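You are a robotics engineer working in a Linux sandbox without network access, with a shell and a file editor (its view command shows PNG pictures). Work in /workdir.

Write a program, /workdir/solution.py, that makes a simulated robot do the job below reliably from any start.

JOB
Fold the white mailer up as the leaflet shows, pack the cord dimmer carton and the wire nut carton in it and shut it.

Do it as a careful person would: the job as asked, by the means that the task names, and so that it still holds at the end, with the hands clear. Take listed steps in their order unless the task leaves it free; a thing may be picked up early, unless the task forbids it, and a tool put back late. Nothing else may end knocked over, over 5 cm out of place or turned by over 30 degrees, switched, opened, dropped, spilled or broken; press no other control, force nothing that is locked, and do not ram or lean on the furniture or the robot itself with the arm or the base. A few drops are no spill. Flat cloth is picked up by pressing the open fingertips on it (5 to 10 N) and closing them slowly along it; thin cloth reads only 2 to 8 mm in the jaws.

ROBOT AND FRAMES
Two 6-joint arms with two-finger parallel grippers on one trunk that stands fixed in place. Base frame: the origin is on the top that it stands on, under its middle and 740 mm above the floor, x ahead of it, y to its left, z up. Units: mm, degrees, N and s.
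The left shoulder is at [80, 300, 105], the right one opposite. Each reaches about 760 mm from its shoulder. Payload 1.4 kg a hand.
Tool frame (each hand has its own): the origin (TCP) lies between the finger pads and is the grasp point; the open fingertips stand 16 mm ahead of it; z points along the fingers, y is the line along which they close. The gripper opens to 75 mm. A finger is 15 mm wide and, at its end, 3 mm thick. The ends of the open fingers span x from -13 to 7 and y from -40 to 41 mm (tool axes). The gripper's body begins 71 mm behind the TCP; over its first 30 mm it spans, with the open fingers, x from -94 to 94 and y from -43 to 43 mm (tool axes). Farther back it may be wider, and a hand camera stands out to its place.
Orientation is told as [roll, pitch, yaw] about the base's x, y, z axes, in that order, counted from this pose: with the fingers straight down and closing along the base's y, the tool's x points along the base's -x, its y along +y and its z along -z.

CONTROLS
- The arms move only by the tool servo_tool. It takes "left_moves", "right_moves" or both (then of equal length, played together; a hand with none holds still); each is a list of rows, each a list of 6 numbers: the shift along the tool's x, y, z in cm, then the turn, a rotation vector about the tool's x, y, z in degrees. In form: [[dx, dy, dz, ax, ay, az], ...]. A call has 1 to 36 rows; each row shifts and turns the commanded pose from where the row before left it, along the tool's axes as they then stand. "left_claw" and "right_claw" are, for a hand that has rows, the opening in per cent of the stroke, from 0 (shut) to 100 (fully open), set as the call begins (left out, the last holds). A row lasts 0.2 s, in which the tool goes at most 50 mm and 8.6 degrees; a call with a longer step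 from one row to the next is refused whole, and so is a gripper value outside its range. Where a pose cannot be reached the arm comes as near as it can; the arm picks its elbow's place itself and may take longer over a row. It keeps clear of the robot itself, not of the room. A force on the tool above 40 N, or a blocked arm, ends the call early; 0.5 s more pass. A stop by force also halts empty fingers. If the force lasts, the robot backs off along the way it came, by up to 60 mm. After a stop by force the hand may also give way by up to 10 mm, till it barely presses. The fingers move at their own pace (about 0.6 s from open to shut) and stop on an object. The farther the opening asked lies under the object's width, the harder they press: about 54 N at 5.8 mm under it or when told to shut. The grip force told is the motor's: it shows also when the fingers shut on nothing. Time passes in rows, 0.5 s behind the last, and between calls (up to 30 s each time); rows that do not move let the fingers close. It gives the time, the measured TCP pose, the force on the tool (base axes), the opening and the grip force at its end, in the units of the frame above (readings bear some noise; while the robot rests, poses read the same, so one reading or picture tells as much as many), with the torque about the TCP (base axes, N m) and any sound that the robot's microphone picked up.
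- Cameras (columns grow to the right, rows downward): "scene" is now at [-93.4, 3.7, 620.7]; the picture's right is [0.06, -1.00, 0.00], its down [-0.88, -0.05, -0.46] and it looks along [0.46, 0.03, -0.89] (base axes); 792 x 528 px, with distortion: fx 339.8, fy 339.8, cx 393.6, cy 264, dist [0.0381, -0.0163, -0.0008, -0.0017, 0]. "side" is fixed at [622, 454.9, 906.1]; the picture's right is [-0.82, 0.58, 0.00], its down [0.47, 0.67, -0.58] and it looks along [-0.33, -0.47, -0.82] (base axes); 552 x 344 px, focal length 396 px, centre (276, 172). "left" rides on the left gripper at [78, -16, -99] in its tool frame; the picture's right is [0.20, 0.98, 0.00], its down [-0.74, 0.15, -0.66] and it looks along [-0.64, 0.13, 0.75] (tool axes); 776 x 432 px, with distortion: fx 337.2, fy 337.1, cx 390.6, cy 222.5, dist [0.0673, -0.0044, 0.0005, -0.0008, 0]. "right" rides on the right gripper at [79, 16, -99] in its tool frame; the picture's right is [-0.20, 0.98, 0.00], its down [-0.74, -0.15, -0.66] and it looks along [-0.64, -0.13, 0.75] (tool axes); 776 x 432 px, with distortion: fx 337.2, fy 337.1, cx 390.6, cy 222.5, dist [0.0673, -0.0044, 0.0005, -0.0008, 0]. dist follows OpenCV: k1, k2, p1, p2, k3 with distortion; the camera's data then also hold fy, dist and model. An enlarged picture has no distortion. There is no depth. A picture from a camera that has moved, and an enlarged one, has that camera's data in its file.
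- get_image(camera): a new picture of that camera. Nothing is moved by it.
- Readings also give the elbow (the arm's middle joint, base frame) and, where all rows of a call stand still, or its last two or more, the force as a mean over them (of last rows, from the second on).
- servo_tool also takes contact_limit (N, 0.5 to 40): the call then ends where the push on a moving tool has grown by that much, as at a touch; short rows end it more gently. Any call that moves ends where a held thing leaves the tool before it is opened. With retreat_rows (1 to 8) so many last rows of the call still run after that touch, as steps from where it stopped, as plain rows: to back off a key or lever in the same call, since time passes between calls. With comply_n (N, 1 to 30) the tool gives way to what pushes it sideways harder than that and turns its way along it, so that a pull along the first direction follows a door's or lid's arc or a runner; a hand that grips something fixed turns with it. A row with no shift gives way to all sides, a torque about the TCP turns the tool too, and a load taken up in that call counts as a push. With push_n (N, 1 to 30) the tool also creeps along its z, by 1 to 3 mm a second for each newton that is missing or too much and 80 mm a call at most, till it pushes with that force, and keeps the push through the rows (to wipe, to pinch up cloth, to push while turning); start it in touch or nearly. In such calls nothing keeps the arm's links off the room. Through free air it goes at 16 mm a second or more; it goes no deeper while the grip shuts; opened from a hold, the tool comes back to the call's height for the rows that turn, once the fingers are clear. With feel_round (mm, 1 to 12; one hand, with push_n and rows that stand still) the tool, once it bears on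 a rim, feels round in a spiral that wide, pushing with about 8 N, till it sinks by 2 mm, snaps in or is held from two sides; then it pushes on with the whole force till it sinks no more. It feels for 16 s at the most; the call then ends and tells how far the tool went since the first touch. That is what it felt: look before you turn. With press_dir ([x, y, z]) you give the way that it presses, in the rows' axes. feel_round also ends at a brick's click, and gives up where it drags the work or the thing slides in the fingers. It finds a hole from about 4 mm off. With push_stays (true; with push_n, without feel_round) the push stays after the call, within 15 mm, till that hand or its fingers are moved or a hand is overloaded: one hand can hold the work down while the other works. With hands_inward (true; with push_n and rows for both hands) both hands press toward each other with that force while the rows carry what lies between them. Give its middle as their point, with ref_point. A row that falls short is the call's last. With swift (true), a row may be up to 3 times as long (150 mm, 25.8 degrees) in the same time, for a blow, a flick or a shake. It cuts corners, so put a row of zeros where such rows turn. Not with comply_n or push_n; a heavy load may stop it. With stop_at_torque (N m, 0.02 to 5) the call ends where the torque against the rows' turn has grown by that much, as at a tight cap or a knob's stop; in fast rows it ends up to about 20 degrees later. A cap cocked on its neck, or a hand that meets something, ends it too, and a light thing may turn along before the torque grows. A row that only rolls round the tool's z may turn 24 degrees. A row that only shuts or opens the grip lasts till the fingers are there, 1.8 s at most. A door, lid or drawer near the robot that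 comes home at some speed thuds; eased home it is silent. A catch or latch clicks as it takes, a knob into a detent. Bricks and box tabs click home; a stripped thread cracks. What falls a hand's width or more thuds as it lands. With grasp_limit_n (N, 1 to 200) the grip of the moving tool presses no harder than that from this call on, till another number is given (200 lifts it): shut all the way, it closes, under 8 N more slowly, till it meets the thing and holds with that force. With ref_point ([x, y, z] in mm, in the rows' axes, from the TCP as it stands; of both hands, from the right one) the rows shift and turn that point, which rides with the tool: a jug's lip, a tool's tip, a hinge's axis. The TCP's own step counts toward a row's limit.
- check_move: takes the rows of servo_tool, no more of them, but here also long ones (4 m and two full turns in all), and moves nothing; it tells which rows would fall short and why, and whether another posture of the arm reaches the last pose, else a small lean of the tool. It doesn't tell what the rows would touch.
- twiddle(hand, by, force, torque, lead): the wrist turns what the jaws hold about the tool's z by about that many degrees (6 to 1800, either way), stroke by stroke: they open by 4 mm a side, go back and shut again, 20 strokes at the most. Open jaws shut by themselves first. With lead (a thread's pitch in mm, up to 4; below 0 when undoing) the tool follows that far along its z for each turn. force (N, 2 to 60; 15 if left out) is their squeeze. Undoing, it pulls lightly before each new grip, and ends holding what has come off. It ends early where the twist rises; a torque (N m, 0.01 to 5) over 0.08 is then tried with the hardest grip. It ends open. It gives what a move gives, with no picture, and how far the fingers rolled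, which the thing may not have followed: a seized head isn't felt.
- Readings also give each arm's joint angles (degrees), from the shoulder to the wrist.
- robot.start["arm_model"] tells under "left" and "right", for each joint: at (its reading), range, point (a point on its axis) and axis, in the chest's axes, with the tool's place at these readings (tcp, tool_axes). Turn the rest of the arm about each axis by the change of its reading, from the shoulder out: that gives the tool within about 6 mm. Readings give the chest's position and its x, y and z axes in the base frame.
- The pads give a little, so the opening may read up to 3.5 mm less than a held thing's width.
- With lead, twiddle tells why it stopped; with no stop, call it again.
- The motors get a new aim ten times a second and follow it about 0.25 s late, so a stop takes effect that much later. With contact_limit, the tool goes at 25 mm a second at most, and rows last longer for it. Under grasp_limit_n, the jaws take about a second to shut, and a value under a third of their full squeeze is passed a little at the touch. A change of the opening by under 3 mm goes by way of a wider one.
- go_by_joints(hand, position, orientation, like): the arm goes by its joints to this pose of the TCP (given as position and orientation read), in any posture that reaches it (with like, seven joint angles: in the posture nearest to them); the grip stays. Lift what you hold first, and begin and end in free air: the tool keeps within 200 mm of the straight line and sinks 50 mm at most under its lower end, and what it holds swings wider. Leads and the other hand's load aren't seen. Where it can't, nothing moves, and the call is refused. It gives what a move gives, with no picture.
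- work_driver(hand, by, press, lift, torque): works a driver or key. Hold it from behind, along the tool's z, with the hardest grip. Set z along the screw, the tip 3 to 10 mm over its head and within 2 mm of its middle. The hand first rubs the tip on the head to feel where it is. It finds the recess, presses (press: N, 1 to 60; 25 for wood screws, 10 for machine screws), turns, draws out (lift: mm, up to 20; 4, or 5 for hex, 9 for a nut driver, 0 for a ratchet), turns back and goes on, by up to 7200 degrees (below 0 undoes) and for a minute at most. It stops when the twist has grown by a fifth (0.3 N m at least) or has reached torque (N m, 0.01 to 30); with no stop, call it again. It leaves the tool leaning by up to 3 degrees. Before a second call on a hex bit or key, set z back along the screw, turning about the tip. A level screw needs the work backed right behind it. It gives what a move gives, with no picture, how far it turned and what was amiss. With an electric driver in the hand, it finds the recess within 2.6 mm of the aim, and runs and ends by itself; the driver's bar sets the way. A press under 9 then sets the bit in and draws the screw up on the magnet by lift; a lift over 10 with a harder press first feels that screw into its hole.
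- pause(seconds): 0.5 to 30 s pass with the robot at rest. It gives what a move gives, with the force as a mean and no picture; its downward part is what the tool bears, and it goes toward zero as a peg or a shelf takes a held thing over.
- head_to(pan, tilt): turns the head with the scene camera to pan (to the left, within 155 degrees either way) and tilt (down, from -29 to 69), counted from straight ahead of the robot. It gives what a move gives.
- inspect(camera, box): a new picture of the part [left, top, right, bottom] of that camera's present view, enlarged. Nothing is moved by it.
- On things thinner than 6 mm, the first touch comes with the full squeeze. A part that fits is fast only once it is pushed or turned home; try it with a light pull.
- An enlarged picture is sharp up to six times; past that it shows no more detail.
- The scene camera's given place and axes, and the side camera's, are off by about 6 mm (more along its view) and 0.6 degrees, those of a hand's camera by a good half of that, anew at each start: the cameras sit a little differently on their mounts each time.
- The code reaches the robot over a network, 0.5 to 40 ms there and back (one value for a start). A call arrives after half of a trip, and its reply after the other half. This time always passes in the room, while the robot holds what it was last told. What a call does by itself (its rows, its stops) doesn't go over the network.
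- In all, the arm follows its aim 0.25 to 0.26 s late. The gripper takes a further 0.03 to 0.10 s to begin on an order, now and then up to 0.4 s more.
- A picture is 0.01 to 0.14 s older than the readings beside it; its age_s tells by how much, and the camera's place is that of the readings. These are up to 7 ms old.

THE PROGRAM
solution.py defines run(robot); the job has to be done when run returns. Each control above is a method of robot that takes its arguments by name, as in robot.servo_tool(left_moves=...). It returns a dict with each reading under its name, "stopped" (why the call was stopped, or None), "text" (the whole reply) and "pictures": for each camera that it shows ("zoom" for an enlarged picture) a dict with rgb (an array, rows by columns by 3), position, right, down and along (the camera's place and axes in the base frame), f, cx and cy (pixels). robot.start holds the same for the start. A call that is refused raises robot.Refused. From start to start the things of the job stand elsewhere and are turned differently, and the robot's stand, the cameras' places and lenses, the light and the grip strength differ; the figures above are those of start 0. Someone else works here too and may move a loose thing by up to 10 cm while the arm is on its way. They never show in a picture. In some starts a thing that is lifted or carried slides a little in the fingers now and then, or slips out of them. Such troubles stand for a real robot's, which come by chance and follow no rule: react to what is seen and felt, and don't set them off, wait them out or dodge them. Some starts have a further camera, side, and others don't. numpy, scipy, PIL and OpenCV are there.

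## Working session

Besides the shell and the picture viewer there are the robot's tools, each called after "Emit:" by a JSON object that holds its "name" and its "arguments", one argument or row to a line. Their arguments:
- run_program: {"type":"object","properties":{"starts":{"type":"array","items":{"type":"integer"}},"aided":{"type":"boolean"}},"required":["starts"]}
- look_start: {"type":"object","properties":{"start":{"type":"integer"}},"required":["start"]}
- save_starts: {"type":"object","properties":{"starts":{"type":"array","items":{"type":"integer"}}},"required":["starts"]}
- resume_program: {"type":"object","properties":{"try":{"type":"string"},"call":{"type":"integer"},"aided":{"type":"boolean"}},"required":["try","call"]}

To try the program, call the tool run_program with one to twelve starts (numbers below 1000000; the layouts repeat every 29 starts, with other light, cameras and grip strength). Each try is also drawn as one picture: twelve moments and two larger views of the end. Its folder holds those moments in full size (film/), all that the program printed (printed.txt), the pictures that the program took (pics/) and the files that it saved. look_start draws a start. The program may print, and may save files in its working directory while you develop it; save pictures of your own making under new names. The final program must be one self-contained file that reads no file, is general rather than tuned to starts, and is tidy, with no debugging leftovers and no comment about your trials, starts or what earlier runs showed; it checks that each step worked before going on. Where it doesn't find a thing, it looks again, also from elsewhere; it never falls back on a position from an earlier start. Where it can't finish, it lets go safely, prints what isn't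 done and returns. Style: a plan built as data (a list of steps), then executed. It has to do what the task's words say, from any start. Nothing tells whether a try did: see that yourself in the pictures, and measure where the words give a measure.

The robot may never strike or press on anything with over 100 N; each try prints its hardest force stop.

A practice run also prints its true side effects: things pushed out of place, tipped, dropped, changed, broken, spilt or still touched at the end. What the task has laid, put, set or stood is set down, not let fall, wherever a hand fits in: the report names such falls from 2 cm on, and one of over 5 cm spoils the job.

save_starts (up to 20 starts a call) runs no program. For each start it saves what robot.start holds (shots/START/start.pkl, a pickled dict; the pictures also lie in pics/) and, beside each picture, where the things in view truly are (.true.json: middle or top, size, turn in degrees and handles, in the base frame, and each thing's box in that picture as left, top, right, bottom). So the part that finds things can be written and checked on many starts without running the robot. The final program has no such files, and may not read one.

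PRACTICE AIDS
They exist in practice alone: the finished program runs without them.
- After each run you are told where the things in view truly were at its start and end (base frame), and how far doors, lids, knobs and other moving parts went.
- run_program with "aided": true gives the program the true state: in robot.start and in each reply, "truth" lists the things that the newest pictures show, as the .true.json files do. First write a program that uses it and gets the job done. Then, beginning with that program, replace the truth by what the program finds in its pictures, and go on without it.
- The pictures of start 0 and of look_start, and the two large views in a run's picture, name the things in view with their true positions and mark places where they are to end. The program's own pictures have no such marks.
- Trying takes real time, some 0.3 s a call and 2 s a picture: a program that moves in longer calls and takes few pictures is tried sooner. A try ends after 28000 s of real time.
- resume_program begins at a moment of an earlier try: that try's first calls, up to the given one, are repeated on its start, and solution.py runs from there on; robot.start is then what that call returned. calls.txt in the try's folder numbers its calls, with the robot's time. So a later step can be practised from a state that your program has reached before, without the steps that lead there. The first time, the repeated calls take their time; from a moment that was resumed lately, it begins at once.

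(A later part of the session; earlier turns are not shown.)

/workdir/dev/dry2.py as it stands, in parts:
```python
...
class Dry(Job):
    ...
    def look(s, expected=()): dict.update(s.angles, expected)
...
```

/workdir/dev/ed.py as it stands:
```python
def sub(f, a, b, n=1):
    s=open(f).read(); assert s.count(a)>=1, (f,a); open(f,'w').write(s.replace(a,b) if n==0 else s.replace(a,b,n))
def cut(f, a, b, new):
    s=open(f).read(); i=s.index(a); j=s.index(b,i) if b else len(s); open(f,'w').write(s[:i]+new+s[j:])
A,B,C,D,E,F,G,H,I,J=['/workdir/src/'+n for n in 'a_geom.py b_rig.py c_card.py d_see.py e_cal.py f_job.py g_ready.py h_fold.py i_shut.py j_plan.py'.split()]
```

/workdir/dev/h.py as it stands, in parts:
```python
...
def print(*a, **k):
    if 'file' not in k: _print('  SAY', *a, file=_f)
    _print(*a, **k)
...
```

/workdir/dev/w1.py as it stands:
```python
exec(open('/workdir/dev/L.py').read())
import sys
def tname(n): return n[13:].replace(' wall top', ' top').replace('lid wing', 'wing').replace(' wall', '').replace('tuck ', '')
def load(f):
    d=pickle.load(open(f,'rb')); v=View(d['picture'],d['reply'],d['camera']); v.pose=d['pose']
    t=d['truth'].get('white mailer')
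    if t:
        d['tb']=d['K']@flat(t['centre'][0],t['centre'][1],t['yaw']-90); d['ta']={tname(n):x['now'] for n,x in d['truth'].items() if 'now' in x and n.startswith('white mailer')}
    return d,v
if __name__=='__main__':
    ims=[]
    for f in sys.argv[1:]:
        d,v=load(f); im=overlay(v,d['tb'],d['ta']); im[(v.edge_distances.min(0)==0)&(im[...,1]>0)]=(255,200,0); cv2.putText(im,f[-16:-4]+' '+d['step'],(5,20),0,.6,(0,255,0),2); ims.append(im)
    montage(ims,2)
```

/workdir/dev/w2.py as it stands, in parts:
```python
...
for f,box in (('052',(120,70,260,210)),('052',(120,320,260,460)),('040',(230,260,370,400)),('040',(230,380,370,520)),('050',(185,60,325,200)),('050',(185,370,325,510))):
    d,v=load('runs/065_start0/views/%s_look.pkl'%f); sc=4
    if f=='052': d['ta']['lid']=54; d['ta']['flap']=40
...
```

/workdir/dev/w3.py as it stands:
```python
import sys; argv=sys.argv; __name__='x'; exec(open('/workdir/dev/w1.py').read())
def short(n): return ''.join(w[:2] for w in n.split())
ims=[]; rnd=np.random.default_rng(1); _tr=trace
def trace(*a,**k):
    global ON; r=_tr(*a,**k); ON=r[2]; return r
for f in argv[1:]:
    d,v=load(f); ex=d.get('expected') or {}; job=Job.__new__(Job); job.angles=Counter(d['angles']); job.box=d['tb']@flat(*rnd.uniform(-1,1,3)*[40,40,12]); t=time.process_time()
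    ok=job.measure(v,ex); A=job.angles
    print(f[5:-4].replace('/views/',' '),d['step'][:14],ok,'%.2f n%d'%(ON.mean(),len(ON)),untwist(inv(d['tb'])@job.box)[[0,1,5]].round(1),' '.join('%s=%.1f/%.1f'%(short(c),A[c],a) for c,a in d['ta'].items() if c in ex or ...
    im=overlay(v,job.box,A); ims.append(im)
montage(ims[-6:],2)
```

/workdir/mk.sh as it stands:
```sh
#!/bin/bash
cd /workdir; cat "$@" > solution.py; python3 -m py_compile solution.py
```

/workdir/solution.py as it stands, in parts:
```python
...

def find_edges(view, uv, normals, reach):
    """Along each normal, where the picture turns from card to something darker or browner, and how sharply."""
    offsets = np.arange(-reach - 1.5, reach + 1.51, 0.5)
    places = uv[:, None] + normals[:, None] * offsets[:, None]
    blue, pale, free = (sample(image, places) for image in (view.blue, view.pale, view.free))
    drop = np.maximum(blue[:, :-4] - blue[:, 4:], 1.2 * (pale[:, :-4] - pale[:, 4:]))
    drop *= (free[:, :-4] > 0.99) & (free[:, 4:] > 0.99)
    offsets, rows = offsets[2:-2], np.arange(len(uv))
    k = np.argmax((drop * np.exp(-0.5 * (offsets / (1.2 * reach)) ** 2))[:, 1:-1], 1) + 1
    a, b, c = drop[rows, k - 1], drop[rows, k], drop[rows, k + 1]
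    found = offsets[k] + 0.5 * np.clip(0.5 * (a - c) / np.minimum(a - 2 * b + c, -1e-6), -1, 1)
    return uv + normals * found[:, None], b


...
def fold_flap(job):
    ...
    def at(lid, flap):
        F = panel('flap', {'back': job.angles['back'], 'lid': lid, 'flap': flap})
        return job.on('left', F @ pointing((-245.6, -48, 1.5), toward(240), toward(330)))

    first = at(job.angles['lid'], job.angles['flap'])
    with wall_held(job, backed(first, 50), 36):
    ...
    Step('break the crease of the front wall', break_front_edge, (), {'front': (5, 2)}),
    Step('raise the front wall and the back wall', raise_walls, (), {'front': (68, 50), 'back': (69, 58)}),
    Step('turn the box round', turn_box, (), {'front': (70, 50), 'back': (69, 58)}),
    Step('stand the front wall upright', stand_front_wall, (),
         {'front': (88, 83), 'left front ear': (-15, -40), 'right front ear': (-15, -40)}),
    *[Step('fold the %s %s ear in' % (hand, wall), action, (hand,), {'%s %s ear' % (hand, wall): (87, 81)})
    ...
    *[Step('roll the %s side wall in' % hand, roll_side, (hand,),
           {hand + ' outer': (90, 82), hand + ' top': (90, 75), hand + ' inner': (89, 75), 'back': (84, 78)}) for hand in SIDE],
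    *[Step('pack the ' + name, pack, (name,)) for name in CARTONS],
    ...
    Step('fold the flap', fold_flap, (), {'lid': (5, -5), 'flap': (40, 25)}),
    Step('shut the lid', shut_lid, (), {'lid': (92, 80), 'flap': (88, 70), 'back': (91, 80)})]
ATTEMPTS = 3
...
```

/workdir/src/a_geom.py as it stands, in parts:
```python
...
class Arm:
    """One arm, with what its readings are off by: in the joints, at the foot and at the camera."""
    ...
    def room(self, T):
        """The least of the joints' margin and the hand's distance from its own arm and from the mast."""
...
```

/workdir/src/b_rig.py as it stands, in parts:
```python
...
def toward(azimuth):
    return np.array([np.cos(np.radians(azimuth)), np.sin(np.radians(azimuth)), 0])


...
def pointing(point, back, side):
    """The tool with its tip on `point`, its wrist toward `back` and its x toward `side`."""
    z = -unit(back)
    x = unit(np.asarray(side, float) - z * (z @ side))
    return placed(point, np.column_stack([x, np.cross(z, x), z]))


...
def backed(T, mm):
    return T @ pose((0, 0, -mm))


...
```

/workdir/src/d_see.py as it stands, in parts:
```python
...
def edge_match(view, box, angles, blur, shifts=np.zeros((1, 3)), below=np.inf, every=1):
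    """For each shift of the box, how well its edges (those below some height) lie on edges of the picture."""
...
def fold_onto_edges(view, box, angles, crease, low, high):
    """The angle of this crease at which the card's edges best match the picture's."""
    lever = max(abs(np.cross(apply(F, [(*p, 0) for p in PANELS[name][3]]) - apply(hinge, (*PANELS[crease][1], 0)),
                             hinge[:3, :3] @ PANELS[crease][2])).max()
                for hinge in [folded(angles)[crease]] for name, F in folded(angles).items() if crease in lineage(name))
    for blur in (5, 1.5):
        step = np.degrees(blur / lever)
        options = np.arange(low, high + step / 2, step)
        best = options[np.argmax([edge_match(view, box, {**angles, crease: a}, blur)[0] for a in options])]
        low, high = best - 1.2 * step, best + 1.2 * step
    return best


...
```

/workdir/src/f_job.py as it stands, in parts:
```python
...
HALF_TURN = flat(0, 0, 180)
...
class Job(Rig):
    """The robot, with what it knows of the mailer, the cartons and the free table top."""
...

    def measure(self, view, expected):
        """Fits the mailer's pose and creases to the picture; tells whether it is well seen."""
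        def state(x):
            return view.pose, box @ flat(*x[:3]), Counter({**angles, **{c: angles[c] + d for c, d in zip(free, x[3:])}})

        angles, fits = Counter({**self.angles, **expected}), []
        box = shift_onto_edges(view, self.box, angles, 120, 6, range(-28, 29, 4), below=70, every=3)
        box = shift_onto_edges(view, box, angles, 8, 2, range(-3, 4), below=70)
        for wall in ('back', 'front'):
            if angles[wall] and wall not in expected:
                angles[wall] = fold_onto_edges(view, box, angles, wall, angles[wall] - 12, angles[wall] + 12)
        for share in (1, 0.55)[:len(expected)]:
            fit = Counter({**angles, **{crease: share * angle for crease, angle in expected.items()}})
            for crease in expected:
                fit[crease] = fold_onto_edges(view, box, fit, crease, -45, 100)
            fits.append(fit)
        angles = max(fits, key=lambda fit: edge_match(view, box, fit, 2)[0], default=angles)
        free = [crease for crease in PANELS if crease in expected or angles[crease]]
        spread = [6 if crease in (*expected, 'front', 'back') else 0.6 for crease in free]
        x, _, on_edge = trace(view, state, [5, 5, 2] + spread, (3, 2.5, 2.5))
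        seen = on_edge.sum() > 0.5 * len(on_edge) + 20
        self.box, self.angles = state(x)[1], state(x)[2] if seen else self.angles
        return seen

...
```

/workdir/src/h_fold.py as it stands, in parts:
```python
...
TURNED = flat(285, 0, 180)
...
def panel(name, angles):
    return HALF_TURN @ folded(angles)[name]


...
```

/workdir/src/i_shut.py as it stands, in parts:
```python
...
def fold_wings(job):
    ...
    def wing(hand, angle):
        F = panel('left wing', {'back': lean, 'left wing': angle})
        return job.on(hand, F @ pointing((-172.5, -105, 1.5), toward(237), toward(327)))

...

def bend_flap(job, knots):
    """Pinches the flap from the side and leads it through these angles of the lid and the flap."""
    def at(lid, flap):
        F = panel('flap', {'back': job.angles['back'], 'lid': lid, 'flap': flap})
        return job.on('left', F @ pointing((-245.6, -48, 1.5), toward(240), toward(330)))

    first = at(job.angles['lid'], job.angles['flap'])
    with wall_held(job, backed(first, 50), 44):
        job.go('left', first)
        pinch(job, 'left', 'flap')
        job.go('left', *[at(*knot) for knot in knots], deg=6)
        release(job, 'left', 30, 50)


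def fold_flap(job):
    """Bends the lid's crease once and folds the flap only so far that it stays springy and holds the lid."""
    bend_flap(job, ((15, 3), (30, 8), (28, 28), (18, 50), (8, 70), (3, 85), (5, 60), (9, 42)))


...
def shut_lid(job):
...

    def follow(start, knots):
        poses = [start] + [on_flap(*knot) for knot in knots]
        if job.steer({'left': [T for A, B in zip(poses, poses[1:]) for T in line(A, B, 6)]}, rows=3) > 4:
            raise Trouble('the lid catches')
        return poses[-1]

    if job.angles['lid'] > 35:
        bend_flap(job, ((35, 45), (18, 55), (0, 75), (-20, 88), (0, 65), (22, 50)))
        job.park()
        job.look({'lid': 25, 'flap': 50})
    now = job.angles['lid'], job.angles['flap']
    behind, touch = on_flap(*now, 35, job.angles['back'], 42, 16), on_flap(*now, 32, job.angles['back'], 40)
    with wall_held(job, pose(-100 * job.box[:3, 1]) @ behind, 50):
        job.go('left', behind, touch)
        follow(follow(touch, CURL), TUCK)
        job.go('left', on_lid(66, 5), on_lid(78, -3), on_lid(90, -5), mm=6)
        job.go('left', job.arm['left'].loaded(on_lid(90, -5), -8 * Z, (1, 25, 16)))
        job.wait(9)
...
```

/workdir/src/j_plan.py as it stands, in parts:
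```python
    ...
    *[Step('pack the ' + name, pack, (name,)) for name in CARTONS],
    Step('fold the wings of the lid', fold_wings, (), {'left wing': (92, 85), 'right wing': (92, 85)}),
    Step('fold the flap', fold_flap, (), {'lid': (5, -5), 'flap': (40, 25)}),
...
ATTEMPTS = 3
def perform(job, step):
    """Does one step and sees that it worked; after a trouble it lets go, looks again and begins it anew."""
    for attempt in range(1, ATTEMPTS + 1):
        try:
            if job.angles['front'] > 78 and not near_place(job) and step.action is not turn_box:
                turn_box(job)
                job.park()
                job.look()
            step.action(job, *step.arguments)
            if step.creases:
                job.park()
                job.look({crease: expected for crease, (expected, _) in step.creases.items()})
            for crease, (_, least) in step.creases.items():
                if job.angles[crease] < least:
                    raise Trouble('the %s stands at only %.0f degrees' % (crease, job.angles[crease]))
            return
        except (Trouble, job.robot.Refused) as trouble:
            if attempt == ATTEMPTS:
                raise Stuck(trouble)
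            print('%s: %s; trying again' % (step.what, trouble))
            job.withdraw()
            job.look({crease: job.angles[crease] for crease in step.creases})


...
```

```bash
cd /workdir && cat > dev/w6.py <<'EOF'
import sys; __name__='x'; exec(open('/workdir/dev/w1.py').read())
np.set_printoptions(precision=0,linewidth=220)
for n in ('052','058'):
    d,v=load('runs/065_start0/views/%s_look.pkl'%n); job=Job.__new__(Job); job.angles=Counter(d['angles']); job.box=d['tb']; job.measure(v,d['expected'])
    print(n,'   ',np.arange(10,101,10))
    for l in list(range(40,66,3))+[75,85,88,91,94,97]: print(l,np.array([edge_match(v,job.box,{**job.angles,'lid':l,'flap':f},3)[0] for f in range(10,101,10)]).astype(int))
d,v=load('runs/065_start0/views/048_look.pkl'); job=Job.__new__(Job); job.angles=Counter(d['angles']); job.box=d['tb']; job.measure(v,d['expected'])
for w in ('left wing','right wing'):
  for b in (5,1.5,1): print(b,np.array([edge_match(v,job.box,{**job.angles,w:a},b)[0] for a in range(76,110,2)]).astype(int))
arm=Arm('left'); N=TURNED@HALF_TURN
for az in range(230,340,10):
  for sx in (90,-90):
    print(az,sx,[round(min(arm.room(T),arm.room(backed(T,50*(l>50))))) for l,f in ((54,40),(35,45),(18,55),(0,75),(-20,88),(22,50)) for T in [N@panel('flap',{'back':88,'lid':l,'flap':f})@pointing((-245.6,-48,1.5),toward(az),toward(az+sx))]])
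EOF
python dev/w6.py
```

```text
052     [ 10  20  30  40  50  60  70  80  90 100]
40 [111 110 131 129 133 133 133 133 130 139]
43 [ 72  96  96  96 102 109 111 110 116 112]
46 [110 113 115 119 123 131 133 132 139 133]
49 [121 120 126 136 143 154 165 151 138 131]
52 [127 135 145 162 206 182 172 164 160 132]
55 [155 177 211 223 187 169 166 170 181 175]
58 [168 212 201 177 171 155 153 162 161 178]
61 [201 185 167 160 155 139 146 147 148 165]
64 [184 161 153 149 148 133 142 143 144 154]
75 [166 142 131 127 130 132 140 161 161 169]
85 [119 119 118 119 134 123 137 153 162 169]
88 [113 113 115 134 137 126 126 144 162 162]
91 [110 110 114 122 126 116 123 144 157 158]
94 [104 112 108 118 120 121 128 151 162 162]
97 [116 120 120 118 119 121 131 169 161 161]
058     [ 10  20  30  40  50  60  70  80  90 100]
40 [123 141 141 142 156 202 200 191 183 176]
43 [144 149 153 184 215 200 206 203 189 182]
46 [160 166 206 214 213 179 159 166 185 185]
49 [174 213 215 205 166 146 141 148 149 179]
52 [205 211 187 155 147 134 132 138 138 147]
55 [198 167 133 126 125 111 112 119 118 123]
58 [163 125 120 121 120 106 116 116 117 118]
61 [126 122 122 122 131 115 117 118 118 122]
64 [123 122 133 157 136 126 130 117 119 123]
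75 [ 91  84  84  82  84  95  99 120 125 147]
85 [ 68  75  89  81  80  94  95 110 144 154]
88 [103 110 110 110 106 122 124 139 162 166]
91 [109 110 110 111 105 105 110 124 149 149]
94 [109 110 111 112 104 104 108 124 148 148]
97 [111 111 112 112 106 106 111 151 148 148]
5 [335 338 343 347 352 361 370 377 382 383 384 385 382 375 367 359 353]
1.5 [250 251 251 253 254 260 268 278 294 286 283 278 273 267 263 256 254]
1 [190 191 191 192 192 195 201 208 225 212 210 205 200 197 194 190 188]
5 [332 334 338 343 353 362 371 378 383 380 383 382 389 380 375 367 358]
1.5 [251 251 251 252 257 261 272 281 295 282 286 278 289 278 275 270 268]
1 [192 192 191 192 195 196 204 212 227 211 214 205 214 208 207 204 204]
230 90 [-26, 5, 14, 15, 23, 14]
230 -90 [-34, 1, 11, 14, 18, 10]
240 90 [-27, 2, 11, 13, 21, 11]
240 -90 [-17, 2, 11, 16, 19, 11]
250 90 [-37, 0, 9, 12, 20, 9]
250 -90 [-10, 6, 14, 20, 18, 13]
260 90 [-16, 0, 9, 13, 21, 8]
260 -90 [-4, 11, 16, 18, 15, 15]
270 90 [-11, 2, 9, 15, 14, 8]
270 -90 [2, 12, 9, 11, 4, 8]
280 90 [-13, -3, -11, -16, -35, -12]
280 -90 [-23, -11, -22, -23, -44, -23]
290 90 [-20, -116, -108, -113, -104, -106]
290 -90 [-31, -98, -92, -96, -88, -90]
300 90 [-25, -49, -61, -62, -72, -62]
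300 -90 [-37, -65, -78, -79, -94, -106]
310 90 [-31, -49, -60, -63, -73, -60]
310 -90 [-44, -65, -77, -81, -93, -77]
320 90 [-37, -51, -62, -66, -76, -62]
320 -90 [-51, -68, -80, -86, -104, -79]
330 90 [-43, -55, -65, -71, -81, -65]
330 -90 [-59, -72, -84, -100, -107, -83]
```

```bash
cd /workdir && python - <<'EOF'
exec(open('/workdir/dev/ed.py').read())
cut(D,"    for blur in (5, 1.5):","\n\ndef find_edges",'''    for blur in (2.5, 1.2):
        step = np.degrees(blur / lever)
        options = np.arange(low, high + step / 2, step)
        best = options[np.argmax([edge_match(view, box, {**angles, crease: a}, blur)[0] for a in options])]
        low, high = best - 2 * step, best + 2 * step
    return best
''')
cut(F,"        for wall in ('back', 'front'):","        free = [",'''        for wall in ('back', 'front'):
            if angles[wall] and wall not in expected:
                angles[wall] = fold_onto_edges(view, box, angles, wall, angles[wall] - 10, angles[wall] + 10)
        for share, span in ((1, 12), (0.55, 60)):
            fit = Counter({**angles, **{crease: share * angle for crease, angle in expected.items()}})
            for crease in expected:
                fit[crease] = fold_onto_edges(view, box, fit, crease, max(fit[crease] - span, -45), min(fit[crease] + span, 100))
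            fits.append(fit)
        angles = max(fits, key=lambda fit: edge_match(view, box, fit, 2)[0])
''')
sub(I,'''def bend_flap(job, knots):''','''def bend_flap(job, back, side, knots):''')
sub(I,"toward(240), toward(330)))\n\n    first","toward(back), toward(side)))\n\n    first")
sub(I,"bend_flap(job, ((15, 3)","bend_flap(job, 240, 330, ((15, 3)")
sub(I,"bend_flap(job, ((35, 45), (18, 55), (0, 75), (-20, 88), (0, 65), (22, 50)))","bend_flap(job, 268, 178, ((35, 42), (15, 45), (-5, 48), (-25, 50), (0, 45), (22, 42)))")
sub(I,"{'lid': 25, 'flap': 50}","{'lid': 25, 'flap': 42}")
sub(J,"{'lid': (92, 80), 'flap': (88, 70), 'back': (91, 80)}","{'back': (91, 80), 'lid': (91, 84), 'flap': (88, 70)}")
sub(J,"{hand + ' outer': (90, 82), hand + ' top': (90, 75), hand + ' inner': (89, 75), 'back': (84, 78)}","{'back': (84, 78), hand + ' outer': (90, 82), hand + ' top': (91, 75), hand + ' inner': (88, 75)}")
sub(J,"{'front': (68, 50), 'back': (69, 58)}","{'front': (67, 50), 'back': (67, 55)}")
sub(J,"{'front': (70, 50), 'back': (69, 58)}","{'front': (67, 50), 'back': (67, 55)}")
sub(J,"{'front': (88, 83), 'left front ear': (-15, -40), 'right front ear': (-15, -40)}","{'front': (89, 83), 'left front ear': (-20, -45), 'right front ear': (-20, -45)}")
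EOF
python dev/dry2.py all 0 | tail -5;  python dev/w3.py runs/065_start0/views/{019,024,026,028,030,038,040,048,050,052,055,058}_look.pkl
./mk.sh src/*.py dev/h.py; python -c "
import ast;ast.parse(open('solution.py').read())"
```

```text
   margin -1.3 room -1 left 1 2 [ 19.  11. 167. -89.  21.  85.] bend_flap 87
   margin 0.5 room 1 left 0 3 [ 19.  10. 167. -87.  21.  85.] pinch 16
   margin -28.2 room -28 left 11 20 [ 12.  16. 139. -58.  13. 146.] bend_flap 89
  shut the lid                                    59 s  (cpu 1.1)
517.9000000000005 253
065_start0 019_look break the crea True 0.88 n668 [ 0.1 -0.6 -0.3] fr=5.0/4.8 1.9s
065_start0 024_look raise the fron True 0.71 n729 [ 0.3 -0.  -0.2] fr=66.8/65.1 ba=62.4/65.7 li=-2.5/0.5 2.0s
065_start0 026_look turn the box r True 0.83 n773 [ 0.   0.1 -0.5] fr=62.7/63.9 lebaea=4.8/1.3 ba=66.3/65.7 1.8s
065_start0 028_look stand the fron True 0.88 n740 [-0.4  0.  -0.6] rifrea=-26.2/-26.2 lefrea=-26.2/-26.2 fr=91.4/91.9 lebaea=4.8/1.3 2.0s
065_start0 030_look fold the left  True 0.87 n759 [ 0.4 -0.  -0.7] lebaea=87.2/87.7 1.1s
065_start0 038_look roll the left  True 0.83 n711 [ 0.4  0.2 -0.5] lein=88.5/86.9 leto=91.2/92.5 leou=89.3/89.5 lebaea=87.4/89.4 ba=83.3/84.3 2.1s
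065_start0 040_look roll the right True 0.87 n623 [-0.4  0.3  0.1] riin=86.0/87.1 rito=93.4/92.2 riou=89.4/89.5 ba=85.7/85.6 2.3s
065_start0 048_look fold the wings True 0.85 n659 [-0.2  0.2 -0.3] lewi=92.3/92.7 riwi=92.2/92.4 1.9s
065_start0 050_look fold the flap True 0.79 n647 [-0.1  0.3 -0.1] riin=87.4/85.2 ba=87.5/85.4 li=2.3/6.1 fl=43.3/40.0 2.2s
065_start0 052_look shut the lid True 0.57 n485 [ 0.1  0.2 -0. ] ba=90.5/91.2 li=76.1/59.3 fl=79.0/41.2 2.5s
065_start0 055_look shut the lid True 0.62 n441 [-0.5  0.6 -0.3] fr=84.0/91.2 ba=91.5/89.9 li=97.4/61.0 fl=83.2/40.6 2.1s
065_start0 058_look shut the lid True 0.65 n465 [-0.6 -0.1 -0.4] ba=88.3/90.8 li=90.7/67.8 fl=99.6/20.8 2.3s
```

```bash
cd /workdir && python - <<'EOF'
exec(open('/workdir/dev/ed.py').read())
cut(F,"        for share, span in","        angles = max(fits",'''        change = {crease: angle - self.angles[crease] for crease, angle in expected.items()}
        for share in (1, 0.5, 0):
            fit = Counter({**angles, **{crease: self.angles[crease] + share * d for crease, d in change.items()}})
            for crease, d in change.items():
                span = 12 + abs(d) * min(share, 1 - share)
                fit[crease] = fold_onto_edges(view, box, fit, crease, fit[crease] - span, fit[crease] + span)
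            fits.append(fit)
''')
sub(J,"""    for attempt in range(1, ATTEMPTS + 1):""","""    expected = {crease: angle for crease, (angle, _) in step.creases.items()}
    for attempt in range(1, ATTEMPTS + 1):""")
sub(J,"job.look({crease: expected for crease, (expected, _) in step.creases.items()})","job.look(expected)")
sub(J,"job.look({crease: job.angles[crease] for crease in step.creases})","job.look(expected)")
sub(I,"((35, 42), (15, 45), (-5, 48), (-25, 50), (0, 45), (22, 42))","((35, 45), (15, 55), (-5, 70), (12, 58), (30, 48))")
sub(I,"{'lid': 25, 'flap': 42}","{'lid': 32, 'flap': 46}")
sub('/workdir/dev/w3.py',"job.angles=Counter(d['angles']);","job.angles=Counter(d['angles']); job.angles.update({c:prev.get(c,0)-a for c,a in job.angles.items() if c in ex}); prev=d['ta'];")
sub('/workdir/dev/w3.py',"ims=[];","ims=[]; prev={};")
EOF
python dev/dry2.py all 0 | tail -5;  python dev/w3.py runs/065_start0/views/{019,024,026,028,030,032,034,036,038,040,048,050,052,050,055,050,058}_look.pkl;  ./mk.sh src/*.py dev/h.py
```

```text
   margin -4.0 room -4 left 22 23 [  5.  10. 170. -92.   7.  86.] wall_held 71
   margin -1.3 room -1 left 1 2 [ 19.  11. 167. -89.  21.  85.] bend_flap 87
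   margin 0.5 room 1 left 0 3 [ 19.  10. 167. -87.  21.  85.] pinch 16
  shut the lid                                    58 s  (cpu 1.1)
517.2000000000006 254
065_start0 019_look break the crea True 0.88 n668 [ 0.1 -0.6 -0.3] fr=5.0/4.8 1.9s
065_start0 024_look raise the fron True 0.71 n729 [ 0.3 -0.  -0.2] fr=66.8/65.1 ba=62.4/65.7 li=-2.5/0.5 2.0s
065_start0 026_look turn the box r True 0.83 n773 [ 0.   0.1 -0.5] fr=62.7/63.9 lebaea=4.8/1.3 ba=66.3/65.7 1.4s
065_start0 028_look stand the fron True 0.88 n740 [-0.4  0.  -0.6] rifrea=-26.2/-26.2 lefrea=-26.2/-26.2 fr=91.4/91.9 lebaea=4.8/1.3 1.4s
065_start0 030_look fold the left  True 0.87 n759 [ 0.4 -0.  -0.7] lebaea=87.2/87.7 1.1s
065_start0 032_look fold the left  True 0.86 n762 [ 0.5 -0.2 -0.5] lefrea=88.2/88.4 1.2s
065_start0 034_look fold the right True 0.86 n781 [ 0.4 -0.1 -0.5] ribaea=89.2/89.6 1.2s
065_start0 036_look fold the right True 0.85 n802 [ 0.3  0.3 -0.8] rifrea=88.5/88.8 1.4s
065_start0 038_look roll the left  True 0.83 n711 [ 0.4  0.2 -0.5] lein=88.7/86.9 leto=90.9/92.5 leou=89.3/89.5 lebaea=87.4/89.4 ba=83.3/84.3 3.1s
065_start0 040_look roll the right True 0.88 n623 [-0.4  0.3  0.1] riin=86.1/87.1 rito=93.3/92.2 riou=89.4/89.5 ba=85.7/85.6 3.3s
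065_start0 048_look fold the wings True 0.84 n659 [-0.2  0.2 -0.3] lewi=92.3/92.7 riwi=92.2/92.4 2.4s
065_start0 050_look fold the flap True 0.83 n635 [-0.1  0.3 -0.1] riin=87.4/85.2 ba=88.2/85.4 li=1.0/6.1 fl=42.8/40.0 2.3s
065_start0 052_look shut the lid True 0.58 n464 [ 0.1  0.1 -0. ] fr=88.4/91.2 ba=87.5/91.2 li=56.8/59.3 fl=46.4/41.2 3.2s
065_start0 050_look fold the flap True 0.78 n648 [-0.1  0.3 -0.1] riin=87.4/85.2 ba=87.7/85.4 li=2.1/6.1 fl=43.5/40.0 2.0s
065_start0 055_look shut the lid True 0.61 n492 [-0.5  0.5 -0.3] fr=84.0/91.2 ba=92.7/89.9 li=48.4/61.0 fl=65.8/40.6 2.2s
065_start0 050_look fold the flap True 0.83 n638 [-0.1  0.3 -0.1] riin=87.4/85.2 ba=88.2/85.4 li=1.1/6.1 fl=42.9/40.0 1.9s
065_start0 058_look shut the lid True 0.81 n495 [-0.6 -0.1 -0.4] ba=88.3/90.8 li=54.9/67.8 fl=25.6/20.8 2.3s
```

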